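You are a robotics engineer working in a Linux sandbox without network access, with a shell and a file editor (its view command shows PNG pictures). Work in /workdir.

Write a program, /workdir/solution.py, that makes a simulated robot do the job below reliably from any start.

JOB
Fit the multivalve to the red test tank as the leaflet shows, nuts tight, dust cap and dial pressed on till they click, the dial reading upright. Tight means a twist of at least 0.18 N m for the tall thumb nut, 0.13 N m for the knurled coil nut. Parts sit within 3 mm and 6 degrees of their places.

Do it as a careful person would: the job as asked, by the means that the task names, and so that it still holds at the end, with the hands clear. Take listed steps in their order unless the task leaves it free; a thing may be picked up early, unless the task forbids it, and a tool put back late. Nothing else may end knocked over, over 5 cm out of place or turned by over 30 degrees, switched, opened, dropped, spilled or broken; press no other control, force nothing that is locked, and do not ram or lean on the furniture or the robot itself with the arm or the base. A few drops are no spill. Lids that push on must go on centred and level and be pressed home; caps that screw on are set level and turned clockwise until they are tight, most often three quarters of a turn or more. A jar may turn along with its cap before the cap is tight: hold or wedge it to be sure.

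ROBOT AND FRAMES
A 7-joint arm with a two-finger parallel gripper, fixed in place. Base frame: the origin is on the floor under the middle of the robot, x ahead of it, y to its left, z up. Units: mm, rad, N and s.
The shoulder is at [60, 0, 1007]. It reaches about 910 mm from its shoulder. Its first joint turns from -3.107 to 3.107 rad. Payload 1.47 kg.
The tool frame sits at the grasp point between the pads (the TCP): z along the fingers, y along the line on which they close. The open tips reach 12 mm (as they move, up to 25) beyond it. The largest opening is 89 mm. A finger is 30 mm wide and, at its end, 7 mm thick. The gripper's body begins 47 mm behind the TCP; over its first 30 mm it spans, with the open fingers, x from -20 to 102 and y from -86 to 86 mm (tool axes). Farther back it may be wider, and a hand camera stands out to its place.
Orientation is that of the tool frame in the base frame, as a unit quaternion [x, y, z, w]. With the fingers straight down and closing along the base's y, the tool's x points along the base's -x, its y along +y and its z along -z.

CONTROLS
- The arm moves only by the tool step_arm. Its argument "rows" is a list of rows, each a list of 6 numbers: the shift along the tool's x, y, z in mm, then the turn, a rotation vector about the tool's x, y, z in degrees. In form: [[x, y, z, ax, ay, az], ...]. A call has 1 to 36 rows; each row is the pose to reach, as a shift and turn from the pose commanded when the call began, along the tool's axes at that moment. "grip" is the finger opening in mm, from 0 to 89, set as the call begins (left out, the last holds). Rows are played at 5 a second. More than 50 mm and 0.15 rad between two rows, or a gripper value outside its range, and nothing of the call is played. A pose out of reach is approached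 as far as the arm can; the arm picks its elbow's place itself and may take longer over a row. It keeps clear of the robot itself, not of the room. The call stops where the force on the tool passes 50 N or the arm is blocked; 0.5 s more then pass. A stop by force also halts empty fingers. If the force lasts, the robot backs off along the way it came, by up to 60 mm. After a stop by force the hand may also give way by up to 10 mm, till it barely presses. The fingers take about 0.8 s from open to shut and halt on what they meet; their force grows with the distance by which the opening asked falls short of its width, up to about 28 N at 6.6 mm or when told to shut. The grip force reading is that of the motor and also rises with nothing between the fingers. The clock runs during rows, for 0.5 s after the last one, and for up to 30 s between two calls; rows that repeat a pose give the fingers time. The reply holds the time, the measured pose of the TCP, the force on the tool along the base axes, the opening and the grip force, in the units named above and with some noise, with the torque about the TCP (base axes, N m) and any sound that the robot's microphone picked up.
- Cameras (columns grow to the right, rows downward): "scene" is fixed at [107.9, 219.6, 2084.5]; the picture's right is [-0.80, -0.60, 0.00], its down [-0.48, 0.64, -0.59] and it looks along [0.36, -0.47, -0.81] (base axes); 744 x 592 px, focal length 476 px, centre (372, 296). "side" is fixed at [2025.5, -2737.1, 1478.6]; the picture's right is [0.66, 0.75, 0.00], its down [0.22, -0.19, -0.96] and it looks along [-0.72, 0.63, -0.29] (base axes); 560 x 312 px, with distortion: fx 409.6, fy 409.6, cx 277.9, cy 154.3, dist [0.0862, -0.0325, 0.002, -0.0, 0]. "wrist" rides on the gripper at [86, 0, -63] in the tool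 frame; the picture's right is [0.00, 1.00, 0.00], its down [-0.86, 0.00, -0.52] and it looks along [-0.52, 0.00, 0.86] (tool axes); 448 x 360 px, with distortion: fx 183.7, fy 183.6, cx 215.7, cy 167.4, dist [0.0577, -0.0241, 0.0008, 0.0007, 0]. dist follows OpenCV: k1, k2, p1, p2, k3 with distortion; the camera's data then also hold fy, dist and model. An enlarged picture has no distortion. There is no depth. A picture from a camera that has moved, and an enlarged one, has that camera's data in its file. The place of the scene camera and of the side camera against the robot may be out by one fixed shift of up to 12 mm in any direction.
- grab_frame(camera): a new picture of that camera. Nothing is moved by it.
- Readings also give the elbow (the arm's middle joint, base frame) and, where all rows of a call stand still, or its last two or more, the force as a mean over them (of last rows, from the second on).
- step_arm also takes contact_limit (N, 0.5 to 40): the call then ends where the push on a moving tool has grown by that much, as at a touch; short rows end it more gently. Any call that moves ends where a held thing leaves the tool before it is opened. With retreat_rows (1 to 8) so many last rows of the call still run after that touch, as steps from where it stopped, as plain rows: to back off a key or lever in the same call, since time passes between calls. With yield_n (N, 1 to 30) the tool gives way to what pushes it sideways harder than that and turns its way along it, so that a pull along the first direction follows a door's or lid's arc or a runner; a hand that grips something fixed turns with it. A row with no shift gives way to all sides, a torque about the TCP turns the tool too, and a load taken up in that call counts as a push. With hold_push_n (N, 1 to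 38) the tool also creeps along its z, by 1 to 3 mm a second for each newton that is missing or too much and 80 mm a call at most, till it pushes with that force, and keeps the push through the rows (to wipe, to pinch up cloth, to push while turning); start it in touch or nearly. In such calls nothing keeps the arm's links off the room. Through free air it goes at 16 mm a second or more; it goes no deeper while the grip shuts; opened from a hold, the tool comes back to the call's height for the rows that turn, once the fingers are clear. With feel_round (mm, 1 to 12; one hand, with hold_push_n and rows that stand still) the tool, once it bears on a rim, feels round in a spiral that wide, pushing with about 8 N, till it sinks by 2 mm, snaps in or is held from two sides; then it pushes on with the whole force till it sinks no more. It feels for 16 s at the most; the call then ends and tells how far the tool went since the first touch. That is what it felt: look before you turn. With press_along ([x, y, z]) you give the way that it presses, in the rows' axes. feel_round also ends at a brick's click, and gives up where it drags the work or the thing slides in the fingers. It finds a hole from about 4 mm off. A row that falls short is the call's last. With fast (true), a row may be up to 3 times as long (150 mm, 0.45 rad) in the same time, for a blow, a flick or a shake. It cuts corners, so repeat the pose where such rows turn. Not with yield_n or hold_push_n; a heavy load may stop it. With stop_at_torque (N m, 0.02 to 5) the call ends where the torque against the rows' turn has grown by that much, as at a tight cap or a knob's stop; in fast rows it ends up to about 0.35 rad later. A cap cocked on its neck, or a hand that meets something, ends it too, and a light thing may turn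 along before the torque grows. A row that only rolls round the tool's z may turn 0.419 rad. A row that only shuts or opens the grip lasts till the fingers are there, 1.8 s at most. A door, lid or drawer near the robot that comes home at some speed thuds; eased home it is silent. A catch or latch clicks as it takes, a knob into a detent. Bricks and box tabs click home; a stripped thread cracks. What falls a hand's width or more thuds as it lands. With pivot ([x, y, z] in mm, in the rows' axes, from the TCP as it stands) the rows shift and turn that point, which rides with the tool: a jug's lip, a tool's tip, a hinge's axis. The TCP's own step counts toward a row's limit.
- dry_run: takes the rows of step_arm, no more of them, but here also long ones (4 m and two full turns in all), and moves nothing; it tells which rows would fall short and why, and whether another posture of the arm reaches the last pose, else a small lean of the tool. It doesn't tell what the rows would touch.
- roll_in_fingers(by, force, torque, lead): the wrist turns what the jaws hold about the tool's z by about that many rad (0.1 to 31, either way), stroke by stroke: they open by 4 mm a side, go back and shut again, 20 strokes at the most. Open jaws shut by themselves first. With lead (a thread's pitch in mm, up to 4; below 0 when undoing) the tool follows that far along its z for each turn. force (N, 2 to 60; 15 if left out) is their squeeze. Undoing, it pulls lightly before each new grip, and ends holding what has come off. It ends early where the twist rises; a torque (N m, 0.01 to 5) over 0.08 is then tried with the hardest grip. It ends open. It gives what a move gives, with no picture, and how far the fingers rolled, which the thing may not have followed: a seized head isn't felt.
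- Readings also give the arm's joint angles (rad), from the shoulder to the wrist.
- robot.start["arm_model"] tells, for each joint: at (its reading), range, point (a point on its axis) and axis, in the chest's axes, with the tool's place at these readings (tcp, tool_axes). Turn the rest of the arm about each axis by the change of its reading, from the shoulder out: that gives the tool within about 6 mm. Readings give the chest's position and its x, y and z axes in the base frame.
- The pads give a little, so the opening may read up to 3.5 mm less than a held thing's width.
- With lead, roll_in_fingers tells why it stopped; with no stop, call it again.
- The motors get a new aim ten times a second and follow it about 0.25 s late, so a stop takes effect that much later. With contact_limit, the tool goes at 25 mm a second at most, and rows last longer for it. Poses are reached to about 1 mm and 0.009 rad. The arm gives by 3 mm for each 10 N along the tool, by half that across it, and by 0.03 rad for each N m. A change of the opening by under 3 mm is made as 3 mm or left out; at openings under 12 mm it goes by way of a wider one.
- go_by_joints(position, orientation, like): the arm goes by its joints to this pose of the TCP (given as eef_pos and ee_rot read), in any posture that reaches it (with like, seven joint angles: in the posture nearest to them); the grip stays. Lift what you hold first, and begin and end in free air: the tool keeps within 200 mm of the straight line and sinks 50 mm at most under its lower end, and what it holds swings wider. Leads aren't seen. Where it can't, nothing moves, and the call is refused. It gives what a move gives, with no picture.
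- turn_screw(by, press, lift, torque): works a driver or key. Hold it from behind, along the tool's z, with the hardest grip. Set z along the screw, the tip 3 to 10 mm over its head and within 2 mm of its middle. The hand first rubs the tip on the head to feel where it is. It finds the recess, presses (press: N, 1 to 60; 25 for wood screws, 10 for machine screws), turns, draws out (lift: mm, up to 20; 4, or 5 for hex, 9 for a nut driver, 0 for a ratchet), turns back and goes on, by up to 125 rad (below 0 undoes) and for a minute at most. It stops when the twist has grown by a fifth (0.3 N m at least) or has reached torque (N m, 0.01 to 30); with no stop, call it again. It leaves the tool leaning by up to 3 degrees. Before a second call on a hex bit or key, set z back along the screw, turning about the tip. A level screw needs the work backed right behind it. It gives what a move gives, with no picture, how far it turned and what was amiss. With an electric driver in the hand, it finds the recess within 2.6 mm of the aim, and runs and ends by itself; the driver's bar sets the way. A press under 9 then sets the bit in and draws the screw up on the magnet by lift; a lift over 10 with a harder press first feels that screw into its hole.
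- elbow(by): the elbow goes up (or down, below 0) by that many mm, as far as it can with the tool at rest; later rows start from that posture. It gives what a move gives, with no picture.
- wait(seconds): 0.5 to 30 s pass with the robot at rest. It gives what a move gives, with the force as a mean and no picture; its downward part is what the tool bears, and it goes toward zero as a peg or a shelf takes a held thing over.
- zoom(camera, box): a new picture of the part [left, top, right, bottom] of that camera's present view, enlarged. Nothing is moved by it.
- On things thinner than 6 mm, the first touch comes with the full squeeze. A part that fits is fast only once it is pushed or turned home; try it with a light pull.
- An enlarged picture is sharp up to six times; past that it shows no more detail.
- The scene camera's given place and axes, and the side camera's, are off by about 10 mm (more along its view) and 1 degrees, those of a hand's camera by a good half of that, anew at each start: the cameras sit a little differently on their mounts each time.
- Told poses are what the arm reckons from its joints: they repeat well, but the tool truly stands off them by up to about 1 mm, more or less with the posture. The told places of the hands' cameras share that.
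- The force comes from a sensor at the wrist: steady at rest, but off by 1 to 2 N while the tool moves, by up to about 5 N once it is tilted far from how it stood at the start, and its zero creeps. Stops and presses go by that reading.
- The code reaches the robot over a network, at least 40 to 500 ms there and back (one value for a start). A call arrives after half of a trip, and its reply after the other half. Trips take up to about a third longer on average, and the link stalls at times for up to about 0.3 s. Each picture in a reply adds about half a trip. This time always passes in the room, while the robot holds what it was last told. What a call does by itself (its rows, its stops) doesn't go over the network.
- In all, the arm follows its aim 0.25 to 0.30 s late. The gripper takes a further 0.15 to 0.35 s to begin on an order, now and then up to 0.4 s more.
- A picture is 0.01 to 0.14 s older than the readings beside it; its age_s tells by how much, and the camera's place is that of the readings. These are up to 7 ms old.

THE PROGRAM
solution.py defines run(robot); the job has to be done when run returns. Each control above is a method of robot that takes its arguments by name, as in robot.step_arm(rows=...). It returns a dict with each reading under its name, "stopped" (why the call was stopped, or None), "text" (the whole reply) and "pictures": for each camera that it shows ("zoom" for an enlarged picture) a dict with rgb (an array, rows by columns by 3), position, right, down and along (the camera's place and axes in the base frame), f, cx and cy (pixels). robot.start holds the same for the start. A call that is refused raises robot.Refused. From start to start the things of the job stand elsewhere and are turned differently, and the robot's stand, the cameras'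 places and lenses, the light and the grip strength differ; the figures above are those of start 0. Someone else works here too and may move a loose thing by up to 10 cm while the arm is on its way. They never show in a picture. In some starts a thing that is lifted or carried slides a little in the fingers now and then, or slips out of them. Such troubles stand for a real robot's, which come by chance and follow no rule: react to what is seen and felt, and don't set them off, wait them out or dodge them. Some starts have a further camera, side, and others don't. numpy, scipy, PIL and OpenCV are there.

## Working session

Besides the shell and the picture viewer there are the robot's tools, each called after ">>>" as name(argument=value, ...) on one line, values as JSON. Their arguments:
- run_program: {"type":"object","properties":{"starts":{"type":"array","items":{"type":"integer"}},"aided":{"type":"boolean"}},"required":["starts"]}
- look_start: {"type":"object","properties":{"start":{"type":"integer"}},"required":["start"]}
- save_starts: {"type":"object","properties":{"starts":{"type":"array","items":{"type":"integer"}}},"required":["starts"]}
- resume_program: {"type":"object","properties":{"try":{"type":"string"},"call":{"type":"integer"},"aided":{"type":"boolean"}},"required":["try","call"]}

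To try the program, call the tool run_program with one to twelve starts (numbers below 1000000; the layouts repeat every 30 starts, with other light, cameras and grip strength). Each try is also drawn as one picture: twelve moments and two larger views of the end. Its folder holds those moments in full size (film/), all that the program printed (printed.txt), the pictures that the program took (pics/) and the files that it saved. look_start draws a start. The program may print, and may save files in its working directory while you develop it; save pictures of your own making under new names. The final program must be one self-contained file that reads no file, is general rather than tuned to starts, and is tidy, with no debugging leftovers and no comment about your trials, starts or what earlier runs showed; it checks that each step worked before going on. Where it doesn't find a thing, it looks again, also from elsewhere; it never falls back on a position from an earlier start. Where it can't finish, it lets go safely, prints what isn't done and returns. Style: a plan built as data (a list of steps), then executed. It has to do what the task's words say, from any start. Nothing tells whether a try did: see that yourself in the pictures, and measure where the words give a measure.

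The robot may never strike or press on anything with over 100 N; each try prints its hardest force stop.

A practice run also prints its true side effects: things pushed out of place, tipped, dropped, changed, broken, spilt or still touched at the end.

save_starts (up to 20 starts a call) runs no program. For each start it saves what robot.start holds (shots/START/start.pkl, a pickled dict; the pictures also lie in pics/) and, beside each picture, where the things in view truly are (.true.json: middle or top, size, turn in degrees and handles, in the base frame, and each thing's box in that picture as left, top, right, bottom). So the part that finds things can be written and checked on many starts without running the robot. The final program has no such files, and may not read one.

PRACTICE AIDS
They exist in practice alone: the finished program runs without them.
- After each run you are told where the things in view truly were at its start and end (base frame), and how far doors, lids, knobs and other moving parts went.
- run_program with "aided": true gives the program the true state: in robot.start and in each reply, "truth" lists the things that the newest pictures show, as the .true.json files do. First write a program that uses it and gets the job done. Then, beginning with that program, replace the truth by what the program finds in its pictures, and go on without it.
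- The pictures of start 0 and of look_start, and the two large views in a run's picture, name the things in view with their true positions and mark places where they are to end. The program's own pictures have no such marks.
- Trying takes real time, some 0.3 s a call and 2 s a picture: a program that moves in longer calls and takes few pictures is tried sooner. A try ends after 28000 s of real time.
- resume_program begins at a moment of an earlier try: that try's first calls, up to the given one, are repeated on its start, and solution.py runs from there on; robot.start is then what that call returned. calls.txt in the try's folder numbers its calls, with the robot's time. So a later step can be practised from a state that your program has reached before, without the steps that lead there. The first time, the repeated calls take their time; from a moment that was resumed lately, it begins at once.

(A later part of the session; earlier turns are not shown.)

```bash
cd /workdir && cat src/60_bench.py
```

```text
# ---------------------------------------------------------------- the bench and the ways over it

WORK_AREA = ((-274, -224), (326, 330))


@dataclass(eq=False)
class Thing:
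    """Something that the hand has to keep clear of. Loose parts also have a kind."""
    shape: tuple
    pose: np.ndarray
    kind: object = None

    @property
    def middle(self):
        return middle_of(self.shape, self.pose)


class Bench:
    """What is known to stand on the bench."""

    def __init__(self, arm, tank):
        self.arm, self.tank = arm, tank
        self.level = place(tank)[2] - TANK_HEIGHT
        self.things = [Thing(TANK, tank), Thing(NEXT_PLACE, tank)]

    def add(self, shape, pose, kind=None):
        self.things.append(Thing(shape, pose, kind))
        return self.things[-1]

    def parts(self, kinds=SMALL_KINDS):
        return [thing for thing in self.things if thing.kind in kinds]

    def solids(self, *without):
        return [(thing.shape, thing.pose) for thing in self.things if thing not in without]

    def margin(self, points):
        """How far inside the work area the points are."""
        flat = apply(inverse(self.tank), points)[..., :2]
        return np.minimum(flat - WORK_AREA[0], WORK_AREA[1] - flat).min(-1)

    def hazard(self, points):
        """How badly a part would fare in a fall.

        It is worse from high up and near the bench's edge, and worst over the tank, which throws it outwards.
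        """
        def near_edge(places):
            return np.exp(-np.maximum(self.margin(places), 0) / 60)

        outward = (points - place(self.tank)) * (1, 1, 0)
        thrown = (length(outward) < TANK_RADIUS + 15) * (3 + 12 * near_edge(place(self.tank) + 210 * unit(outward)))
        return 0.3 + np.maximum(points[..., 2] - self.level, 0) / 60 * (1 + 3 * near_edge(points)) + thrown

    def distance(self, points, solids, cap):
        """How far each point is from the solids; distances beyond the cap are not worked out."""
        result = np.full(len(points), float(cap))
        columns = np.ascontiguousarray(points.T, np.float32)
        least, most = columns.min(1, initial=np.inf), columns.max(1, initial=-np.inf)
        for shape, pose in solids:
            hull = apply(pose, hull_of(shape))
            low, high = hull.min(0) - cap, hull.max(0) + cap
            if (most > low).all() and (least < high).all():
                near = np.flatnonzero(((columns > low[:, None]) & (columns < high[:, None])).all(0))
                result[near] = np.minimum(result[near], distance_to(shape, pose, points[near]))
        return result

    def clearance(self, tools, opening, solids, load=None, width=None):
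        """For each tool pose, the least room between the solids and the hand with its load.

        The bench's top counts apart, as the second value: fingertips may come close to it.
        """
        if len(tools) > 500:
            return np.hstack([self.clearance(half, opening, solids, load, width) for half in np.array_split(tools, 2)])
        body = hand_points(round(opening), round(width or opening))
        if load is not None:
            body = np.vstack([body, np.c_[load, np.zeros((len(load), 2))]])
        small, large = body[body[:, 3] < 20], body[body[:, 3] >= 20]
        posture = self.arm.posture(tools)
        limb = posture.wrist[:, None] - posture.forearm[:, None] * np.array([[0.0], [70.0], [140.0]])
        groups = ((apply(tools, small[:, :3]), small[:, 3], small[:, 4], 20),
                  (np.concatenate([apply(tools, large[:, :3]), limb], 1), np.r_[large[:, 3], 55, 55, 55], 0, 75))
        room, height = [], []
        for points, needs, wishes, cap in groups:
            spare = self.distance(points.reshape(-1, 3), solids, cap).reshape(points.shape[:2]) - needs
            # Where only the wished room is lacking, the result stays just under zero.
            room.append(np.maximum(spare - wishes, np.minimum(spare, (spare - wishes) / 8)).min(1))
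            height.append((points[..., 2] - needs - wishes).min(1) - self.level)
        return np.min(room, 0), np.min(height, 0)

    def courses(self, first, last, loaded):
        """Ways between two points, the least hazardous first.

        Each has six corners: it goes up, across to a point between, to another height, on across and down.
        """
        lifts = np.array([0, 18, 32, 50, 70, 95, 120, 150, 190, 240])
        levels = np.unique(np.r_[first[2] + lifts, last[2] + lifts])
        levels = levels[levels >= max(first[2], last[2])]
        options = [(levels, levels, 0 * levels + 1, 0 * levels)]
        if loaded:
            options.append(choices(first[2] + lifts, last[2] + lifts, (0.35, 0.55, 0.75), (0, -60, 60, -120, 120)))
        before, after, share, aside = np.concatenate(options, 1)
        vias = first + np.outer(share, last - first) + np.outer(aside, unit(np.cross(last - first, Z)))
        corners = np.stack(np.broadcast_arrays(first, first, vias, vias, last, last), 1)
        corners[:, 1:5, 2] = np.c_[before, before, after, after]
        legs = np.diff(corners, axis=1)
        points = corners[:, :-1, None] + legs[:, :, None] * np.linspace(0.05, 0.95, 10)[:, None]
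        return corners[np.argsort((self.hazard(points).mean(2) * length(legs)).sum(1) + 10 * (share < 1))]

    def route(self, start, end, opening, solids, load=None):
        """Poses on a free way from start to end, or None."""
        arm = self.arm
        pivot = np.array([0, 0, tip_reach(opening)]) if load is None else load.mean(0)
        ends = np.array([start, end])
        room, height = self.clearance(ends, opening, solids, load)
        posture = arm.posture(ends)
        stretch = np.clip(posture.stretch, EASY_STRETCH, FULL_STRETCH)
        crook = 0.1 if posture.crook.min() > 0.2 else -1.0

        @lru_cache(maxsize=None)
        def leg(index, a, b):
            if index != 1 and np.allclose(a, b):
                return []
            side = {0: 0, 4: 1}.get(index)
            stride = 20 if side is None else 12
            poses = arm.line(put_at(ends[int(index > 1)], a), put_at(ends[int(index > 0)], b), stride)
            poses = arm.leaning(poses, pivot, stretch.max() if side is None else stretch[side])
            near, low = self.clearance(poses, opening, solids, load)
            if side is None:
                free = near.min() > 11 and low.min() > 14
            else:
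                free = near.min() > min(room[side] - 1, 5) and low.min() > min(height[side] - 1, 5)
            return list(poses) if free and arm.posture(poses).crook.min() > crook else None

        for corners in self.courses(place(start), place(end), load is not None):
            legs = [(index, tuple(corners[index]), tuple(corners[index + 1])) for index in range(5)]
            if all(leg(*legs[index]) is not None for index in (0, 4, 3, 1, 2)):
                return [pose for ends_of_leg in legs for pose in leg(*ends_of_leg)][:-1] + [end]
        return None

    def travel(self, end, load=None):
        """Takes the hand to a pose; tells whether there was a way."""
        arm = self.arm
        if load is None and arm.awry and (way := self.route(arm.aim, arm.home(), arm.opening, self.solids())):
            arm.follow(way)
            if place(arm.pose)[2] > place(way[-1])[2] - 60:
                arm.straighten()
        way = self.route(arm.aim, end, arm.opening, self.solids(), load)
        if not way or not arm.reaches(way):
            return False
        arm.go(way)
        return True
```

```bash
cd /workdir && cat src/85_hand.py
```

```text
# ---------------------------------------------------------------- taking and setting down

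class Hand:
    """Takes parts up and sets them down, and knows how the held part sits in the fingers."""

    def __init__(self, arm, eye, bench, planner):
        self.arm, self.eye, self.bench, self.planner = arm, eye, bench, planner
        self.part = self.held = self.move = None
        self.failed = []

    @property
    def part_pose(self):
        return self.arm.pose @ self.held

    def holds(self):
        """Tells whether the part is still between the fingers."""
        with suppress(Dropped):
            self.arm.grip(0)
        return self.arm.opening > 3

    def holds_as_taken(self):
        """Tells whether the fingers still have the part by the place where they took it."""
        return self.holds() and abs(self.arm.opening - self.move.width) < 5

    def opening_for(self, tool, width, solids, spares):
        """The widest of the openings, given as spares over the width, that there is room for."""
        for opening in np.minimum(width + np.array(spares), 89):
            if self.bench.clearance(tool[None], opening, solids, width=width)[0][0] > 3.5:
                break
        return opening

    def way_out(self, tool, part):
        """Poses that take the open fingers from the tool's pose up until they are clear of the part."""
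        up = unit(Z - tool[:3, 1] * tool[2, 1])
        tips = apply(tool, [(x, y, 25) for x in (-15, 15) for y in (-12, 12)])
        rise = apply(part.pose, hull_of(part.shape))[:, 2].max() + 7 - tips[:, 2].min()
        poses = shift(np.outer(np.linspace(0.2, 1, 5), up * max(rise, 10) / up[2])) @ tool
        return self.arm.leaning(poses, (0, 0, 20), FULL_STRETCH - 2)

    def close_up(self, kind, pose):
        return self.eye.close(middle_of(kind.shape, pose), radius_of(kind.shape) + 12)

    def reach_round(self, part, kind, grasp, width):
        """Brings the open fingers round a part; tells whether there was a way to it."""
        arm, bench = self.arm, self.bench
        tool, solids = part.pose @ grasp, bench.solids(part)
        if any(length(miss[:3]) < 6 and length(miss[3:]) < 0.25 for miss in (gap(old, tool) for old in self.failed)):
            return False
        opening = self.opening_for(tool, width, solids, (12,) if kind is SEAL else (16, 12, 9, 6))
        way = self.way_out(tool, part)
        room, _ = bench.clearance(np.array([tool, *way]), opening, bench.solids() if kind is BODY else solids)
        if room.min() < min(room[0] - 1, 1):
            return False
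        arm.grip(opening)
        if not bench.travel(way[-1]) or not arm.reaches([tool]):
            return False
        fit = locate(self.close_up(kind, part.pose), part.shape, part.pose, grid(0.75, 3.75, 3.75, 0),
                     resting_slack(kind, part.pose), solids)
        if fit.count > 40:
            if fit.quality < 0.45:
                raise Setback(f"the {kind.name} is no longer where it was seen")
            part.pose = fit.pose
        tool = part.pose @ grasp
        arm.go(self.way_out(tool, part)[-1:])
        touched = arm.lower(raised(tool, -2.7), 2.0, 9) if kind is SEAL else arm.lower(tool, 4.0, 4.5)
        if touched and length(place(arm.pose) - place(tool)) > 3:
            self.failed.append(tool)
            raise Setback(f"something is in the way to the {kind.name}")
        return True

    def take(self, part, move):
        """Grips a part and lifts it off; tells whether there was a way to it."""
        arm, kind = self.arm, part.kind
        if not self.reach_round(part, kind, move.grasp, move.width):
            return False
        opening = arm.opening
        arm.grip(0)
        if not -(6 if kind is MAGNET else 3) < arm.opening + 0.4 - move.width < 3:
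            self.failed.append(arm.pose)
            arm.grip(opening)
            raise Setback(f"the {kind.name} did not come between the fingers")
        tool, miss = arm.pose, gap(arm.pose, part.pose @ move.grasp)[:3]
        self.part, self.move, self.held = part, move, shift(miss * (1, 0, 1)) @ inverse(move.grasp)
        self.bench.things.remove(part)
        if arm.follow([raised(arm.aim, VALVE_STROKE if kind is BODY else 8)], 5, contact_limit=20):
            self.failed.append(tool)
            arm.step([tool] * 2, loaded=True)
            self.let_go(part.pose)
            raise Setback(f"the {kind.name} is stuck")
        return True

    def drag(self, part, move):
        """Pinches a part and pulls it along the bench to the move's station; tells whether there was a way to it."""
        arm = self.arm
        if not self.reach_round(part, part.kind, move.grasp, move.width):
            return False
        start, opening = arm.aim, arm.opening
        arm.grip(0)
        with suppress(Dropped):
            arm.follow([shift(place(move.station.pose) - place(part.pose) + Z) @ start], 5, contact_limit=8)
        arm.step([arm.aim] * 2, grip=opening)
        part.pose = shift((place(arm.aim) - place(start)) * (1, 1, 0)) @ part.pose
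        arm.go(self.way_out(arm.aim, part), stride=12)
        return True

    def look(self, picture):
        """Measures anew how the held part sits in the fingers; tells whether it was made out.

        Where the part's size leaves its distance open, a part that has shifted is taken to
        have slid downwards. The tilt of a small part does not show from its end.
        """
        kind, tool, solids = self.part.kind, picture.tool, self.bench.solids()
        pose, grip, closing = tool @ self.held, self.move.pivot, tool[:3, 1]
        sight, down = (unit(way - closing * (way @ closing)) for way in (apply(pose, grip) - picture.eye, -Z))
        axes = turn(turn_between(axis(tool), sight)) @ tool
        tilts = kind is BODY or abs(sight @ axis(pose)) < 0.92

        def fit(start, depth=3.0):
            slack = np.array([1.5, 0.8, depth, 0.01, 0.03, 0.01]) * (1, 1, 1, tilts, tilts, tilts)
            frame = put_at(axes, apply(start, grip))
            return refine([picture], kind.shape, start, slack, solids, (1.5, 1, 0.7, 0.6), frame)

        turned = swung(pose, np.outer(np.arange(-30, 31, 5) * DEG if tilts else [0], closing), apply(pose, grip))
        shifts = np.transpose(choices(np.arange(0, 16, 1.5), (-3, -1.5, 0, 1.5, 3), (-1.5, 0, 1.5)))
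        tries = search([picture], kind.shape, turned, shifts @ [down, axes[:3, 0], closing], 1.5, solids, 3)
        stayed, moved = fit(pose), max((fit(start) for _, start in tries), key=lambda other: other.evidence)
        best = moved if moved.evidence > 1.2 * stayed.evidence + 3 else stayed
        way, share = apply(best.pose, grip) - apply(pose, grip), down @ axes[:3, 0]
        slide = (way @ axes[:3, 0]) / share if abs(share) > 0.3 else 0.0
        doubt = 0.0 if kind is BODY else 0.5 * length(apply(pose, grip) - picture.eye) / kind.radius
        depth = np.clip((slide > 2.5) * slide * (down @ sight) - way @ sight, -doubt, doubt)
        best = fit(shift(sight * depth) @ best.pose, 0.0)
        if best.quality > 0.42:
            self.held = inverse(tool) @ (dial_turned(picture, best.pose, 6) if kind is GAUGE else best.pose)
        return best.quality > 0.42

    def tool_for(self, pose):
        """The tool's pose that has the held part at a pose, leant about the part where the reach needs it."""
        return self.arm.leaning((pose @ inverse(self.held))[None], place(self.held), FULL_STRETCH - 2)[0]

    def carry(self, station, height):
        """Brings the held part to a height over the station; returns the spin with which it arrives.

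        A part that has slid may let the fingertips touch down first, so those poses only cost more.
        """
        arm, bench, kind = self.arm, self.bench, self.part.kind
        spins = SPINS[:1] if kind.keyed and station.final or kind is BODY else SPINS
        tools = station.pose @ spins @ inverse(self.held)
        level, higher = self.planner.rate(raised(tools, [[0], [5]]), self.move.width, station, bench.solids())
        costs = np.minimum(level, higher + 15) + 0.3 * length(gap(arm.aim, tools)[:, 3:])
        if station.threaded:
            costs += np.abs(wrap(arm.bearing(place(tools)) - yaw_of(tools)) + 1.0)
        for k in np.argsort(costs)[:6]:
            end = self.tool_for(raised(station.pose @ spins[k], height))
            if np.isfinite(costs[k]) and bench.travel(end, apply(self.held, hull_of(kind.shape))):
                return spins[k]
        raise Setback(f"there is no way to carry the {kind.name}")

    def feel_in(self):
        """Feels round with the held part; tells whether it has sunk into something or is held by it."""
        arm = self.arm
        down = (-arm.pose[2, :3]).round(3).tolist()
        found = arm.call("step_arm", rows=[[0] * 6] * 3, hold_push_n=6, feel_round=3, press_along=down)
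        arm.call("step_arm", rows=[[0] * 6] * 5, hold_push_n=1, press_along=down)
        return any(word in found for word in ("sank", "snap", "two sides"))

    def set_down(self, station):
        """Puts the held part at the station and returns it."""
        arm, kind = self.arm, self.part.kind
        height = VALVE_STROKE if kind is BODY else 20
        pose = station.pose @ self.carry(station, height)
        if not self.look(self.close_up(kind, self.part_pose)):
            raise Setback(f"the {kind.name} has turned in the fingers")
        early = max(-self.bench.clearance(self.tool_for(pose)[None], arm.opening, [])[1][0], 0)
        arm.go([self.tool_for(raised(pose, height - 3))])
        arm.lower(self.tool_for(raised(pose, early - 9)), 2.5, 13)
        if kind is BODY and place(self.part_pose)[2] > place(pose)[2] + 8:
            self.feel_in()
        if place(self.part_pose)[2] > place(pose)[2] + early + 8:
            arm.go([self.tool_for(raised(pose, height + early))], stride=12)
            raise Setback(f"the {kind.name} does not come down")
        return self.let_go(put_at(pose, np.r_[place(self.part_pose)[:2], place(pose)[2]]))

    def take_aside(self):
        """Brings the held part, however it hangs in the fingers, over a free spot, if there is a way to one."""
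        arm, bench = self.arm, self.bench
        grip, hull = apply(self.held, self.move.pivot), apply(self.held, hull_of(self.part.shape))
        size = length(hull - grip).max() + 5
        ball = grip + size * np.array([X, -X, Y, -Y, -Z]) @ arm.pose[:3, :3]
        turned = turn(Z, np.array([0, 1, -1, 2, -2, 3, -3, 4]) * 45 * DEG) @ put_at(arm.aim, np.zeros(3)) @ shift(-grip)
        tools = [tool for spot in self.planner.free_spots(place(arm.pose))[::-1] for tool in shift(spot) @ turned]
        for load, tool in ((load, tool) for load in (ball, hull) for tool in tools):
            room, _ = bench.clearance(raised(tool, 10)[None], min(arm.opening + 16, 89), bench.solids())
            if room[0] > 0 and np.isfinite(arm.posture(tool).strain) and bench.travel(raised(tool, size + 8), load):
                return

    def lay_down(self):
        """Lowers the hand until what it holds meets something, and opens it."""
        arm = self.arm
        _, height = self.bench.clearance(arm.aim[None], arm.opening, [])
        arm.lower(raised(arm.aim, 1.5 - height[0]), 2.5, 30)
        arm.grip(arm.opening + 16)

    def let_go(self, pose):
        """Leaves the held part at a pose, draws the hand off it and returns it."""
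        arm, part = self.arm, self.part
        spares = (8,) if part.shape is RING else (12, 9, 6)
        arm.grip(self.opening_for(arm.pose, self.move.width, self.bench.solids(), spares))
        part.pose, self.part = pose, None
        self.bench.things.append(part)
        arm.go(self.way_out(arm.aim, part), stride=12)
        return part
```

```bash
cd /workdir && cat src/99_plan.py
```

```text
# ---------------------------------------------------------------- the plan

@dataclass(frozen=True)
class Step:
    """One step of the leaflet.

    seat is the part's place in the valve's frame. entry is the height over the seat at which the part
    first meets what it goes on, rest the height at which it stays until it is pressed or screwed home.
    A part that comes down to within play of its rest has gone on.
    """
    name: str
    kind: Kind
    seat: tuple
    entry: float
    rest: float
    play: float = 0.0
    click: bool = False
    twist: float = 0.0


PLAN = (
    Step("seal ring round the collar", SEAL, (0, 0, -VALVE_SEAT), entry=4.0, rest=3.0, play=10.0),
    Step("multivalve on the studs", BODY, (0, 0, 0), entry=54.0, rest=0.0, play=4.0),
    Step("first thumb nut tight", NUT, (STUDS[0], 0, 0), entry=7.0, rest=5.3, twist=0.18),
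    Step("second thumb nut tight", NUT, (STUDS[1], 0, 0), entry=7.0, rest=5.3, twist=0.18),
    Step("dust cap clicked on", CAP, (*FILLER, 11.0), entry=9.5, rest=1.2, play=3.0, click=True),
    Step("dial clicked on upright", GAUGE, (*DIAL_BOSS, 14.8), entry=5.6, rest=1.2, play=2.2, click=True),
    Step("coil on its post", MAGNET, (*COIL_POST, 6.5), entry=33.5, rest=0.4, play=6.0),
    Step("coil nut tight", KNOB, (*COIL_POST, 33.5), entry=6.5, rest=5.5, twist=0.13),
)


def station_of(step, seat):
    if step.twist:
        return Station(seat, step.entry + 3, final=True, threaded=True)
    return Station(raised(seat, step.rest), step.entry + 10 - step.rest, final=True)


class Fitter:
    """Carries out the steps of the plan and checks each of them."""

    def __init__(self, robot):
        self.arm = arm = Arm(robot)
        self.eye = eye = Eye(robot, arm)
        self.bench = bench = Bench(arm, find_tank(arm, eye))
        self.scout = Scout(arm, eye, bench, [step.kind for step in PLAN])
        self.planner = Planner(arm, bench)
        self.hand = Hand(arm, eye, bench, self.planner)
        self.base = bench.things[0]
        self.mounted = {}
        self.run_down = set()
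        self.stray = None
        self.clearings = iter(range(7))
        self.mishaps = (*MISHAPS, robot.Refused)
        self.scout.overview()

    def valve_on(self, pose):
        """The valve's frame for a pose of the base, which is the tank until the valve is on."""
        return pose if self.base.shape is VALVE else raised(pose, VALVE_SEAT)

    def seat_of(self, step):
        return self.valve_on(self.base.pose) @ shift(step.seat)

    def sight_seat(self, step, picture, part, pose):
        """The step's seat as the picture shows it, with the step's part at the given pose."""
        base = self.base
        others = self.bench.solids(base, part) + [(part.shape, pose)]
        fit = refine([picture], base.shape, base.pose, (1.5, 1.5, 0.7, 0.005, 0.005, 0.01), others, (2, 1.2, 0.8, 0.6))
        return self.valve_on(fit.pose if fit.quality > 0.3 else base.pose) @ shift(step.seat)

    def seat_picture(self, step, height):
        point = place(self.seat_of(step)) + Z * (height + step.kind.height) / 2
        return self.eye.close(point + 0.2 * (place(self.base.pose) - point), 100 if step.kind is BODY else 55)

    def take(self, part, goal, direct, detours=0):
        """Takes the part in the best way there is; returns the station that the grasp is meant for."""
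        for move in islice(self.planner.moves(part, goal, direct, detours), 10):
            if self.hand.take(part, move):
                return move.station
        if any(self.hand.drag(part, move) for move in islice(self.planner.drags(part), 6)):
            raise Setback(f"the {part.kind.name} had to be pulled into the open")
        raise Setback(f"there is no way to take the {part.kind.name}")

    def shut_in(self):
        """A step and its part, if the valve and its fittings would leave too little room to take that."""
        bench = self.bench
        for index, step in list(enumerate(PLAN))[2:]:
            fittings = [Thing(earlier.kind.shape, self.seat_of(earlier)) for earlier in PLAN[1:index]]
            for part in bench.parts([step.kind]):
                if length(part.middle - place(bench.tank)) < 180:
                    now = self.planner.costs_to_take(part).min()
                    bench.things += fittings
                    later = self.planner.costs_to_take(part).min()
                    del bench.things[-len(fittings):]
                    if later >= now + 3 and (np.isfinite(now) or any(self.planner.drags(part))):
                        return step, part
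        return None, None

    def lay_out(self):
        """Finds all parts, and moves those away from the tank that would be shut in."""
        for _ in self.clearings:
            self.arm.grip(0)
            self.scout.search(lambda: not self.scout.missing())
            step, part = self.shut_in()
            if part is None:
                return
            if part := self.scout.inspect(part):
                self.hand.set_down(self.take(part, station_of(step, self.seat_of(step)), direct=False))

    def fetch(self, step):
        """Gets the step's part into a grasp that can mount it, setting it down on the way if need be."""
        goal = station_of(step, self.seat_of(step))
        part, self.stray = self.stray or self.scout.find(step.kind), None
        for detours in range(5):
            # Which way up a small part lies on the tank is not sure, so it is first put on the bench.
            sure = step.kind in (SEAL, BODY) or part.middle[2] < self.bench.level + 40
            station = self.take(part, goal, sure, detours)
            if station is goal:
                return
            part = self.hand.set_down(station)
            if step.kind.keyed or not sure:
                part = self.scout.find(step.kind)
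        raise Setback(f"the {step.kind.name} could not be brought into a good grasp")

    def line_up(self, step, spin, height):
        """Corrects the held part's place over its seat by eye; returns the seat."""
        arm, hand = self.arm, self.hand
        for _ in range(3):
            picture = self.seat_picture(step, height)
            if not hand.look(picture) or (step.twist and between(axis(hand.held), -Z) > 5 * DEG):
                raise Setback(f"the {step.kind.name} has turned in the fingers")
            seat = self.sight_seat(step, picture, hand.part, hand.part_pose)
            tool = hand.tool_for(raised(seat @ spin, height))
            miss = gap(arm.pose, tool)
            arm.go([tool])
            if length(miss[:3]) < 3 and length(miss[3:]) < 3 * DEG:
                break
        return seat

    def thread_holds(self, zero):
        """Gives the held nut a first turn, then tries it with a light pull."""
        arm, nut = self.arm, self.hand.part_pose
        arm.step(swung(arm.aim, np.outer(np.linspace(0.1, 0.5, 5), -axis(nut)), place(nut)), loaded=True)
        arm.step([raised(arm.pose, 4)] * 3, loaded=True)
        pull = zero[2] - arm.force[2]
        arm.step([raised(arm.aim, -3.5)] * 2, loaded=True)
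        return pull > 2.5

    def goes_on(self, step, seat):
        """Lowers the held part onto the seat, feeling round if need be; tells whether it has gone on."""
        arm, hand, zero = self.arm, self.hand, self.arm.force

        def above_rest():
            return (place(hand.part_pose) - place(seat))[2] - step.rest

        arm.lower(raised(arm.aim, step.rest - step.entry - 10), 3.0, 13)
        if self.thread_holds(zero) if step.twist else above_rest() < step.play:
            return True
        sunk = hand.feel_in()
        if self.thread_holds(zero) if step.twist else above_rest() < step.play + 2 * sunk:
            return True
        # A part that cannot be lifted off again has caught on its seat.
        hover = raised(hand.part_pose, step.entry + 10 - step.rest - above_rest())
        arm.follow([hand.tool_for(hover)], 5, contact_limit=6)
        return above_rest() + step.rest < step.entry + 4

    def mount(self, step):
        """Puts the held part on its seat and lets it go."""
        arm, hand, part = self.arm, self.hand, self.hand.part
        station, hover = station_of(step, self.seat_of(step)), step.entry + 10
        arm.sounds.clear()
        for _ in range(3):
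            spin = hand.carry(station, hover - (place(station.pose) - place(self.seat_of(step)))[2])
            seat = self.line_up(step, spin, hover)
            tool = hand.tool_for(raised(seat @ spin, step.entry + 3))
            arm.go([tool], stride=5)
            arm.trim(tool)
            with suppress(Dropped):
                if not self.goes_on(step, seat):
                    continue
            part.kind, self.mounted[step] = None, part
            self.scout.wanted.remove(step.kind)
            hand.let_go(raised(self.seat_of(step), step.rest))
            return
        raise Setback(f"the {step.kind.name} does not go on")

    def fault(self, step, highest, spin):
        """Looks whether the step's part sits on its seat, or over it by up to a height, turned by at most spin.

        Returns None if it does, else the best fit of how it lies.
        """
        kind, part, best = step.kind, self.mounted[step], None
        # None is the view from where the hand stands; the turn of the coil shows better from close by.
        for side in (0.0, 2.1, -2.1, None) if kind is MAGNET else (None, 0.0, 2.1, -2.1):
            seat = self.seat_of(step)
            if side is not None and not self.scout.visit(place(seat) + 10 * Z, 60, 170, 30 * DEG, side, without=[part]):
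                continue
            picture = self.seat_picture(step, highest)
            seat = self.sight_seat(step, picture, part, raised(seat, highest))
            fit = locate(picture, kind.shape, raised(seat, highest / 2), grid(0.75, 3, 3, 1.5 + highest / 2),
                         (2, 2, 1.5, 0.04, 0.04, 0.05 * (kind in (BODY, MAGNET))), self.bench.solids(part))
            if kind is BODY:
                fit = max(fit, fit_hung(picture, seat, self.bench.solids(part)), key=lambda fit: fit.evidence)
            pose = dial_turned(picture, fit.pose, 180) if kind is GAUGE else fit.pose
            if kind is MAGNET:
                plug = plug_fit([picture], [pose], self.bench.solids(part))
                pose, fit.quality = plug.pose, fit.quality * (plug.evidence > 5)
            # The distance shows only through the part's size, which is known to a third of a mm.
            doubts = np.linspace(-0.33, 0.33, 23)
            offsets = gap(seat, shift(np.outer(doubts, place(pose) - picture.eye) / kind.radius) @ pose)
            misses = length(offsets[:, :3] - np.outer(np.clip(offsets[:, 2], 0, highest), Z))
            k = (misses + 2 * np.abs(doubts)).argmin()
            fit.pose = nudged(self.seat_of(step), offsets[k])
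            straight = length(offsets[k, 3:5]) < 4 * DEG and abs(offsets[k, 5]) < spin
            if fit.quality > 0.45 and misses[k] < 2 + highest / 5 and straight:
                part.pose = fit.pose
                return None
            best = fit if best is None or fit.quality > best.quality else best
        return best

    def check(self, step, highest):
        """Makes sure that the step's part sits right; one that does not counts as loose again."""
        fit = self.fault(step, highest, (5 if step.click and not highest else 3.2) * DEG)
        if fit is None:
            return
        part = self.mounted.pop(step)
        self.run_down.discard(step)
        self.scout.wanted.append(step.kind)
        part.kind, part.pose = step.kind, fit.pose
        if fit.quality > 0.45:
            self.stray = part
        else:
            self.bench.things.remove(part)
            self.scout.forget(part.middle)
        raise Setback(f"the {step.kind.name} does not sit right")

    def press(self, step):
        """Presses the part with the shut fingertips until it clicks."""
        arm, bench, part = self.arm, self.bench, self.mounted[step]
        top = shift(apply(part.pose, (0, 0, step.kind.height)))
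        tools = arm.leaning(top @ pointing_down(circle(24)) @ shift(0, 0, -10 - tip_reach(0)), (0, 0, 34))
        costs = self.planner.rate(raised(tools, -10)[None], 0.0, Station(top, 10), bench.solids(part))[0]
        costs += 0.3 * length(gap(arm.aim, tools)[:, 3:])
        arm.grip(0)
        tool = next((tools[k] for k in np.argsort(costs)[:6] if np.isfinite(costs[k]) and bench.travel(tools[k])), None)
        if tool is None:
            raise Setback(f"there is no way to press the {step.kind.name}")
        arm.trim(tool)
        zero = arm.force
        arm.lower(raised(arm.aim, -14), 3.0, 8)
        for _ in range(14):
            load = arm.force[2] - zero[2]
            if arm.heard("snap", "click") or load > 40:
                break
            arm.push(min(load + 11, 46), zero)
        arm.step([raised(arm.pose, 0.3)] * 2, loaded=True)
        arm.go(self.hand.way_out(raised(arm.aim, 5), part))
        if not arm.heard("snap", "click"):
            raise Setback(f"the {step.kind.name} did not click")

    def screw(self, step):
        """Runs the nut down its thread, then twists it until the wrist measures more than is asked."""
        arm, kind, part = self.arm, step.kind, self.mounted[step]
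        grasps, station = grasps_of(kind), station_of(step, self.seat_of(step))
        tools = station.pose @ grasps.tools
        costs = grasps.costs + self.planner.rate(tools, grasps.widths, station, self.bench.solids(part), grasps.final)
        costs += 0.5 * length(gap(arm.aim, tools.reshape(-1, 4, 4))[:, 3:]).reshape(costs.shape)
        part.pose = raised(station.pose, 0.0 if step in self.run_down else step.rest)
        for k in np.argsort(costs, axis=None)[:8]:
            grasp = inverse(station.pose) @ self.planner.within_reach(tools.reshape(-1, 4, 4)[k][None], station)[0]
            # The fingertips have to stay off what lies under the nut, or they would turn it along.
            grasp = raised(grasp, max(5 - apply(grasp, Z * tip_reach(2 * kind.radius))[2], 0))
            if np.isfinite(costs.flat[k]) and self.hand.reach_round(part, kind, grasp, 2 * kind.radius):
                break
        else:
            raise Setback(f"there is no way to turn the {kind.name}")
        arm.trim(part.pose @ grasp)
        twist = 0.0
        for _ in range(4):
            if arm.call("roll_in_fingers", by=20.0, force=15, torque=round(1.4 * step.twist, 3), lead=1.0):
                part.pose = station.pose
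                self.run_down.add(step)
                twist = self.twist_home(1.2 * step.twist)
                if twist > 1.2 * step.twist:
                    break
        arm.go(self.hand.way_out(arm.aim, part), stride=12)
        if twist <= 1.2 * step.twist:
            raise Setback(f"the {kind.name} is not tight")

    def twist_home(self, wanted):
        """Turns the nut between the fingers in small steps up to a twist; returns the twist reached."""
        arm = self.arm
        opening, zero, twist = arm.opening, arm.torque, 0.0
        arm.step([arm.aim] * 2, grip=0.0, loaded=True)
        for _ in range(6):
            if twist <= wanted:
                arm.step([arm.aim @ turn(Z * 0.03)] * 3, loaded=True)
                twist = (zero - arm.torque) @ axis(arm.pose)
        arm.step([arm.aim] * 2, grip=opening, loaded=True)
        return twist

    def carry_out(self, step):
        if step not in self.mounted:
            if step is PLAN[0]:
                self.lay_out()
            self.fetch(step)
            self.mount(step)
        if step.click or step.twist:
            self.check(step, step.rest)
        if step.click:
            self.press(step)
        if step.twist:
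            self.screw(step)
        self.check(step, 0.0)
        if step.kind is BODY:
            self.base = self.mounted[step]

    def recover(self):
        """Sets down what is still held, and brings the hand up."""
        arm, hand, part = self.arm, self.hand, self.hand.part
        if part:
            for _ in range(2):
                if part.kind is BODY and hand.move.station.final and hand.holds_as_taken():
                    with suppress(Setback):
                        hand.set_down(Station(part.pose, VALVE_STROKE))
                        return
            # A valve that has slipped and is only caught by one of its fittings must not be carried on.
            if hand.holds_as_taken() if part.kind is BODY else hand.holds():
                hand.take_aside()
            if hand.holds():
                hand.lay_down()
            hand.part = None
            self.scout.forget(place(arm.pose))
        arm.follow(arm.leaning(raised(arm.aim, np.arange(8.0, 49, 8)), (0, 0, 20), FULL_STRETCH - 2))

    def attempt(self, step):
        """Carries out a step, trying anew after each setback; tells whether it is done."""
        failures = 0
        for tries in range(30):
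            self.planner.variety = np.clip(failures - 2, 0, 4)
            try:
                if tries:
                    self.recover()
                self.carry_out(step)
                print(f"Done: {step.name}.")
                return True
            except self.mishaps as setback:
                print(f"Setback: {setback}.")
                failures += not isinstance(setback, Dropped)
                if isinstance(setback, Missing) or failures > 15:
                    break
        return False

    def review(self):
        """Looks once more at the fittings that later steps could have turned."""
        for step in PLAN[2:]:
            with suppress(*self.mishaps):
                if step.kind.keyed and self.fault(step, 0.0, 5 * DEG):
                    print(f"Not done: the {step.kind.name} no longer sits right.")

    def stand_clear(self):
        """Lets go of what is held and takes the hand away from the work."""
        for _ in range(3):
            with suppress(*self.mishaps):
                self.recover()
                self.scout.visit(place(self.bench.tank), 100, 300)
                return


def run(robot):
    try:
        fitter = Fitter(robot)
    except (*MISHAPS, robot.Refused) as setback:
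        print(f"Nothing is done: {setback}.")
        return
    for index, step in enumerate(PLAN):
        if not fitter.attempt(step):
            print("Not done:", ", ".join(step.name for step in PLAN[index:]))
            break
    else:
        fitter.review()
    fitter.stand_clear()
```

```bash
cd /workdir && cat src/40_arm.py; sed -n 150,168p runs/062_start210/calls.txt | cut -c1-300
```

```text
# ---------------------------------------------------------------- the arm

EASY_STRETCH = 628.0
FULL_STRETCH = 641.0


class Setback(Exception):
    """A step did not go as planned and has to be tried anew."""


class Dropped(Setback):
    """The held part has left the fingers."""


class Missing(Setback):
    """A part is nowhere to be seen."""


# The other errors come from a fit or a search that has nothing to work on.
MISHAPS = (Setback, ValueError, IndexError, cv2.error)


@dataclass
class Posture:
    """How the arm stands, elbow up, for a tool pose or a stack of them (approximate)."""
    wrist: np.ndarray
    forearm: np.ndarray
    stretch: np.ndarray
    twist: np.ndarray
    bend: np.ndarray
    roll: np.ndarray

    @property
    def crook(self):
        """The wrist's bend in the arm's own plane; near zero the wrist would flip over."""
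        return np.minimum(self.bend, self.bend * np.cos(self.twist))

    @property
    def strain(self):
        """A cost that grows towards the joints' limits and is infinite beyond them."""
        twist = self.twist * np.minimum(np.abs(self.bend) / 0.5, 1)
        possible = ((self.stretch < FULL_STRETCH) & (self.stretch > 190) & (self.roll < 2.75)
                    & (self.crook > -0.25) & (self.bend < 2.3) & (twist < 1.35))
        cost = ((np.maximum(self.stretch - 620, 0) / 14) ** 2 + (np.maximum(260 - self.stretch, 0) / 50) ** 2
                + (self.roll / 2.3) ** 4 + twist ** 2 + (np.maximum(0.5 - self.crook, 0) / 0.2) ** 2)
        return np.where(possible, cost, np.inf)


class Arm:
    """Moves the tool to poses in the base frame and keeps the latest readings."""

    def __init__(self, robot):
        self.robot = robot
        self.sounds = []
        self.aim_known = True
        self._take(robot.start)
        self.aim = self.pose
        model = robot.start["arm_model"]
        joints = np.array(model["point"])
        self.shoulder = np.array(robot.start["chest position"]) + joints[0]
        self.upper_arm = length(joints[3] - joints[1])
        self.forearm = length(joints[5] - joints[3])
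        hand_axis = np.array(model["axis"][6])
        hand = np.array(model["tcp"]) - joints[5]
        self.hand_length = hand @ hand_axis
        self.hand_offset = length(hand - hand_axis * self.hand_length)

    def _take(self, reply):
        self.reply = reply
        self.pose = shift(reply["eef_pos"])
        self.pose[:3, :3] = Rotation.from_quat(reply["ee_rot"]).as_matrix()
        self.opening = reply["opening"]
        self.force = np.array(reply.get("mean force", reply["contact_force"]), float)
        self.torque = np.array(reply["ft_torque"], float)
        self.sounds += [line for line in reply["text"].splitlines() if line.startswith("heard")]

    def heard(self, *sounds):
        return any(sound in line for line in self.sounds for sound in sounds)

    def call(self, control, **arguments):
        """Runs a control that steers by itself; the aim is then where the tool stands."""
        self._take(getattr(self.robot, control)(**arguments))
        self.aim, self.aim_known = self.pose, False
        return self.reply["stopped"] or ""

    def rows(self, poses):
        """The poses as rows; a turn that grows beyond half a turn goes on the same way round."""
        steps = gap(self.aim, np.array(poses))
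        for last, step in zip(steps[:-1, 3:], steps[1:, 3:]):
            other = step - 2 * np.pi * unit(step)
            if length(other - last) < length(step - last):
                step[:] = other
        return np.round(np.c_[steps[:, :3], steps[:, 3:] / DEG], 3).tolist()

    def step(self, poses, loaded=False, **options):
        """One step_arm call through the poses; returns why it stopped, if it did."""
        self._take(self.robot.step_arm(rows=self.rows(poses), **options))
        stop, miss = self.reply["stopped"] or "", gap(poses[-1], self.pose)
        if stop or "measured one" in self.reply["text"] or (length(miss[:3]) > 8 and not loaded):
            self.aim = self.pose
        elif loaded:
            self.aim = poses[-1]
        else:
            free = length(gap(self.aim, poses[-1])[:3]) > 8
            self.aim = nudged(poses[-1], miss if free and not self.aim_known else 0.2 * miss)
            self.aim_known |= free
        if "left the tool" in stop:
            raise Dropped("the part slipped out of the fingers")
        return stop

    def grip(self, opening):
        self.step([self.aim] * 2, grip=float(np.clip(opening, 0, 89)))

    def follow(self, poses, stride=45.0, **options):
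        """Plays poses in as many rows and calls as they need; returns why it stopped, if it did."""
        rows, last = [], self.aim
        for pose in poses:
            step = gap(last, pose)
            count = int(max(length(step[:3]) / stride, length(step[3:]) / 0.14)) + 1
            rows += [nudged(last, step * (k + 1) / count) for k in range(count)]
            last = pose
        while rows:
            too_far = length(gap(self.aim, np.array(rows[:35]))[:, 3:]) > 2.8
            count = too_far.argmax() + 1 if too_far.any() else len(too_far)
            part, rows = rows[:count], rows[count:]
            stop = self.step(part if rows else part + part[-1:], **options)
            if stop or length(place(self.pose) - place(part[-1])) > 8:
                return stop or "it fell short"
        return ""

    def go(self, poses, **options):
        stop = self.follow(poses, **options)
        if stop:
            raise Setback(f"the arm did not get through: {stop}")

    def trim(self, pose):
        """Takes up what the tool falls short of a pose."""
        for _ in range(3):
            miss = gap(self.pose, pose)
            if length(miss[:3]) < 0.4 and length(miss[3:]) < 0.4 * DEG:
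                return
            self.step([nudged(self.aim, miss)] * 2)

    def lower(self, end, limit, slow=6.0):
        """Moves straight to a pose, gently over the last mm; tells whether a touch ended it."""
        way = place(self.aim) - place(end)
        backs = np.linspace(min(slow, length(way)), 0, int(slow / 1.5) + 1)
        return bool(self.follow(shift(np.outer(backs, unit(way))) @ end, 5.0, contact_limit=limit))

    def push(self, force, zero):
        """Bears straight down with a force, and gives way to what pushes the tool aside."""
        load = self.force - zero
        outward = unit((place(self.pose) - self.shoulder) * (1, 1, 0))
        step = (load - force * Z) * (0.15, 0.15, 0.33) - 0.1 * (force - load[2]) * outward
        self.step([shift(step) @ self.aim] * 3, loaded=True)

    def reaches(self, poses):
        """Asks the robot whether it could go through the poses from where it stands."""
        picks = np.unique(np.linspace(0, len(poses) - 1, 30).round().astype(int))
        try:
            return "every row is in reach" in self.robot.dry_run(rows=self.rows([poses[k] for k in picks]))["text"]
        except self.robot.Refused:
            return True

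    def bearing(self, point):
        return heading(point - self.shoulder)

    def polar(self, pose):
        """A pose as bearing, radius and height from the shoulder, then the tool's lean (2) and yaw."""
        bearing = self.bearing(place(pose))
        local = turn(Z, -bearing) @ shift(-self.shoulder) @ pose
        lean = turn_between(-Z, axis(local))
        return np.r_[bearing, local[0, 3], local[2, 3], lean[:2], yaw_of(turn(-lean) @ local)]

    def from_polar(self, values):
        bearing, radius, height, lean_x, lean_y, yaw = np.transpose(values)
        return (shift(self.shoulder) @ turn(Z, bearing) @ shift(radius, 0, height)
                @ turn(np.stack([lean_x, lean_y, 0 * yaw], -1)) @ pointing_down(yaw))

    def line(self, start, end, stride=45.0):
        """Poses from start to end that swing round the shoulder and keep the wrist off its stop."""
        first, last, step = self.polar(start), self.polar(end), gap(start, end)
        if start is self.aim:
            first[5] += 2 * np.pi * np.round((-self.reply["joint angles"][6] - first[5]) / (2 * np.pi))
        if length(step[3:]) < 0.1:
            last[5] = first[5] + wrap(last[5] - first[5])
        change = last - first
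        count = int(max(1.1 * length(step[:3]) / stride, (length(change[3:5]) + abs(change[5] + change[0])) / 0.13)) + 1
        return self.from_polar(first + np.outer(np.arange(1, count + 1) / count, change))

    @property
    def awry(self):
        """Whether the elbow has wandered aside or the wrist has flipped over."""
        joints = self.reply["joint angles"]
        return abs(joints[2]) > 0.75 or joints[5] < 0 or abs(joints[6]) > 2.9

    def home(self):
        """A pose high over the bench, on the arm's present bearing."""
        return self.from_polar((self.bearing(place(self.pose)), 480.0, 100.0, 0.0, -20 * DEG, 0.0))

    def straighten(self):
        """Goes home by the joints into the plain posture, elbow up. The hand has to be high already."""
        home = self.home()
        self.call("go_by_joints", position=place(home).tolist(),
                  orientation=Rotation.from_matrix(home[:3, :3]).as_quat().tolist(),
                  like=[float(self.bearing(place(home))), -0.25, 0.0, 2.0, 0.0, 1.0, 0.0])

    def leaning(self, poses, pivot, limit=EASY_STRETCH):
        """The poses, each leant outwards about a point of the tool as far as the reach needs."""
        pivots = (place(poses) + dot(poses[:, :3, :3], np.asarray(pivot)[..., None, :]))[:, None]
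        sideways = unit(np.cross(pivots - self.shoulder, Z))
        options = swung(poses[:, None], sideways * np.arange(0, 50, 0.5)[:, None] * DEG, pivots)
        fits = self.posture(options).stretch <= np.reshape(limit, (-1, 1)) + 0.01
        return options[np.arange(len(poses)), fits.argmax(1)]

    def posture(self, pose):
        z = axis(pose)
        level = unit((place(pose) - self.shoulder) * (1, 1, 0))
        outward = dot(turn(turn_between(-Z, z))[..., :3, :3], level[..., None, :])
        for _ in range(5):
            wrist = place(pose) - z * self.hand_length - outward * self.hand_offset
            stretch = length(wrist - self.shoulder)
            line = unit(wrist - self.shoulder)
            side = unit(np.cross(Z, line))
            cosine = (stretch ** 2 + self.forearm ** 2 - self.upper_arm ** 2) / (2 * stretch * self.forearm)
            droop = np.arccos(np.clip(cosine, -1, 1))[..., None] + 0.22
            forearm = line * np.cos(droop) + np.cross(side, line) * np.sin(droop)
            across = unit(forearm - z * dot(forearm, z)[..., None])
            outward = unit(outward + across * np.sign(dot(across, outward) + 1e-9)[..., None])
        return Posture(wrist, forearm, stretch, twist=between(np.cross(outward, z), side),
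                       bend=np.arctan2(dot(forearm, outward), dot(forearm, z)),
                       roll=between(outward, pose[..., :3, 0]))


150 319.6 s dry_run
151 324.3 s step_arm
152 324.5 s dry_run
153 324.7 s zoom
154 326.1 s step_arm
155 330.4 s step_arm
156 332.7 s step_arm
157 336.5 s step_arm
158 337.6 s step_arm
159 337.8 s dry_run
160 339.2 s step_arm
161 339.4 s zoom
162 340.9 s step_arm
163 344.9 s step_arm
164 346.5 s step_arm
165 349.4 s step_arm
166 351.7 s step_arm
167 352.1 s dry_run
168 356.8 s step_arm
```

```bash
cd /workdir && cat dev/t39.py dev/core.py dev/rec.py | head -120; ls runs/062_start210
```

```text
import sys,time; sys.path.insert(0,'/workdir/dev')
from core import *
cases=[dict(c,run=f) for f in('060','061') for c in pickle.load(open('/workdir/dev/valves%s.pkl'%f,'rb'))]; g=grasps_of(BODY); seen=set()
kinds={THUMB_NUT:NUT}
for c in cases:
    if (len(sys.argv)>1 and c['name'] not in sys.argv) or (len(sys.argv)==1 and c['truth']['tilt']<100): continue
    key=(c['name'][:3],tuple(c['truth']['centre']))
    if key in seen: continue
    seen.add(key)
    arm,eye,bench,st=light(('059' if c['name'][:3]=='334' else c['run'])+'_start'+c['name'][:3],1)
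    bench.things=[Thing(globals()[n],p) for n,p in c['solids']]; part=bench.add(VALVE,c['pose'],BODY)
    pl=Planner(arm,bench); goal=station_of(PLAN[1],raised(bench.tank,VALVE_SEAT)); t=time.time()
    here=pl.costs_to_take(part); there=pl.costs_at(part,goal); once=here+there
    out=[]
    for m in islice(pl.moves(part,goal,True,0),4):
        tool=part.pose@m.grasp
        hand=Hand(arm,eye,bench,pl); op=hand.opening_for(tool,m.width,bench.solids(part),(16,12,9,6)); room,_=bench.clearance(np.array([tool,*hand.way_out(tool,part)]),op,bench.solids())
        out.append('X'*int(room.min()<min(room[0]-1,1))+'w%.0f lean%.0f %s'%(m.width,between(axis(tool),-Z)/DEG,'goal' if m.station is goal else str(apply(inverse(bench.tank),place(m.station.pose))[:2].round().astype(int).tolist())+'%.1f'%axis(m.station.pose)[2]))
    print(c['name'],apply(inverse(bench.tank),place(part.pose))[:2].round(),'r%.0f'%length((place(part.pose)-arm.shoulder)[:2]),'here %.0f once %.0f'%(here.min(),once.min()),out,'%.0f s'%(time.time()-t),flush=True)
import glob,os
_src=''.join(open(f).read() for f in sorted(glob.glob('/workdir/src/*.py')))
exec(compile(_src,'core_src','exec'))
import pickle
from PIL import Image, ImageDraw
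def tool_of(d):
    T=np.eye(4); T[:3,3]=d['tool'][0]; T[:3,:3]=d['tool'][1]; return T
def overlay(pic,items,others=(),zoom=1,spacing=1.5):
    im=cv2.resize(pic.rgb,None,fx=zoom,fy=zoom,interpolation=cv2.INTER_CUBIC).copy()
    for shape,pose in items:
        _,px,_=visible_edges(pic,shape,pose,others,spacing)
        for u,v in px: cv2.circle(im,(int(round((u+.5)*zoom-.5)),int(round((v+.5)*zoom-.5))),0 if zoom<2 else 1,(255,0,255),-1)
    return im
def sheet(ims,out,cols=4):
    h=max(i.shape[0] for i in ims); w=max(i.shape[1] for i in ims)
    W=np.zeros((h*((len(ims)+cols-1)//cols),w*cols,3),np.uint8)
    for k,i in enumerate(ims): W[(k//cols)*h:(k//cols)*h+i.shape[0],(k%cols)*w:(k%cols)*w+i.shape[1]]=i
    Image.fromarray(W).save(out)
np.set_printoptions(precision=2,suppress=True,linewidth=160)
class R: pass
def load(run):
    log=pickle.load(open(run+'/log.pkl','rb')); r=R(); r.start=log[0][2]
    if 'wrist' not in r.start.get('pictures',{}): r.start=pickle.load(open(sorted(glob.glob(run+'/state*.pkl'))[0],'rb'))['first']
    arm=Arm(r); eye=Eye(r,arm); pics=[]
    for k,(name,kw,rep) in enumerate(log):
        if name in('zoom','grab_frame'):
            p=Picture(rep['pictures']['zoom' if name=='zoom' else kw['camera']],eye.mount,arm.pose,arm.opening); p.k=k; p.kind=name; p.truth=rep.get('truth'); pics.append(p)
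        elif name!='dry_run': arm._take(rep)
    return log,arm,eye,pics
import json
def things_of(i): return json.load(open(f'/workdir/shots/{i}/pics/000_scene.true.json'))['things']
def true_tank(i):
    t=[o for o in things_of(i) if o['name']=='multivalve'][0]
    return shift(t['centre'][0],t['centre'][1],810)@turn(Z*t['yaw']*DEG)@shift(-213.5,-40,0)
NAME2SHAPE={'valve coil':COIL,'tall thumb nut':THUMB_NUT,'dust cap':DUST_CAP,'level dial':DIAL,'knurled coil nut':COIL_NUT}
def datasets():
    for run in sorted(glob.glob('/workdir/runs/02[67]_*')):
        m=pickle.load(open(run+'/meta.pkl','rb'))
        if len(m['looks'])<10: continue
        log,arm,eye,pics=load(run); eye.mount[:]=m['mount']
        yield run.split('start')[1],m,arm,eye,{p.k:p for p in pics}
def true_pose(o,level):
    if o['tilt']>45: return shift(*o['centre'][:2],level+12.6)@turn(Z,o['yaw']*DEG+np.pi)@turn(Y,np.pi/2)@shift(0,0,-17.5)
    return shift(*o['centre'][:2],level)@turn(Z,o['yaw']*DEG)@shift(0,-2*(o['name']=='valve coil'),0)
NAME2KIND={'valve coil':MAGNET,'tall thumb nut':NUT,'dust cap':CAP,'level dial':GAUGE,'knurled coil nut':KNOB,'seal ring':SEAL,'multivalve':BODY}
def bench_of(m,arm):
    tank=m['tank']; bench=Bench(arm,tank)
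    bench.add(VALVE, tank @ shift(210, 40, 0)); bench.add(VALVE_STAND, tank @ shift(210, 40, -70)); bench.add(RING_STAND, tank @ shift(145, -120, -70)); bench.add(LEAFLET,m['leaflet'])
    return bench
def restore(name,index=0):
    run=sorted(glob.glob('/workdir/runs/'+name+'*'))[0]
    log,arm,eye,pics=load(run); st=pickle.load(open(run+'/state%d.pkl'%index,'rb')); eye.mount[:]=st['mount']
    bench=Bench(arm,st['tank']); kinds={k.name:k for k in SMALL_KINDS+(BODY,HOLDER)}
    bench.things=[Thing(globals()[n],p,kinds.get(k)) for n,p,k in st['things']]; arm.aim=st['aim']
    return log,arm,eye,{p.k:p for p in pics},bench
def light(name,index=0):
    run=sorted(glob.glob('/workdir/runs/'+name+'*'))[0]
    st=pickle.load(open(run+'/state%d.pkl'%index,'rb')); r=R(); r.start=st['first']; arm=Arm(r); eye=Eye(r,arm); eye.mount[:]=st['mount']
    bench=Bench(arm,st['tank']); kinds={k.name:k for k in SMALL_KINDS+(BODY,HOLDER)}
    bench.things=[Thing(globals()[n],p,kinds.get(k)) for n,p,k in st['things']]; arm.aim=st['aim']
    return arm,eye,bench,st
import pickle, time, traceback
np.set_printoptions(precision=2, suppress=True, linewidth=160)
KNOWN=['mean force','time','eef_pos','ee_rot','contact_force','ft_torque','opening','finger_force','joint angles','elbow',"joints allow a turn about the tool's z of",'chest position','chest axes','truth']
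import builtins
_TF=open('trace.txt','w')
def print(*a,file=None):
    builtins.print(*a,file=_TF,flush=True)
    if a and str(a[0]).startswith(('Not','Nothing')): builtins.print(*a)
LIMITS=[1300,5000]
class Rec:
    """Records all calls of a run."""
    def __init__(s, robot):
        s._r = robot; s.t0 = time.time(); s.start = robot.start; s.Refused = robot.Refused; s.log = [('start', {}, robot.start)]
    def __getattr__(s, name):
        def call(**kw):
            if len(s.log) > LIMITS[0] or time.time() - s.t0 > LIMITS[1]: raise SystemError('dev abort')
            r = getattr(s._r, name)(**kw)
            s.log.append((name, kw, r if name in ('zoom', 'grab_frame') else {k: v for k, v in r.items() if k != 'pictures'}))
            extra = [l for l in r['text'].split('\n') if l.split(':')[0] not in KNOWN and 'every row is in reach' not in l and 'changed by as much' not in l and 'stops so far' not in l]
            if extra and name not in ('zoom', 'grab_frame'): print('   !!', len(s.log) - 1, name, [e[:200] for e in extra])
            return r
        return call
    def dump(s): pickle.dump(s.log, open('log.pkl', 'wb'))
def say(arm, t=''):
    r = arm.reply; print(t, 't', r['time'], 'p', r['eef_pos'], 'F', arm.force, 'T', r['ft_torque'], 'w', r['opening'], r['finger_force'])
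def truth_of(robot, name):
    for _, _, r in robot.log[::-1]:
        t = [o for o in r.get('truth') or [] if o['name'] == name]
        if t: return t
def rel(a, b):
    g = gap(a, b); return np.r_[g[:3], g[3:] / DEG]
calls.txt
film.png
meta.pkl
printed.txt
solution.py
state0.pkl
state1.pkl
trace.txt
```

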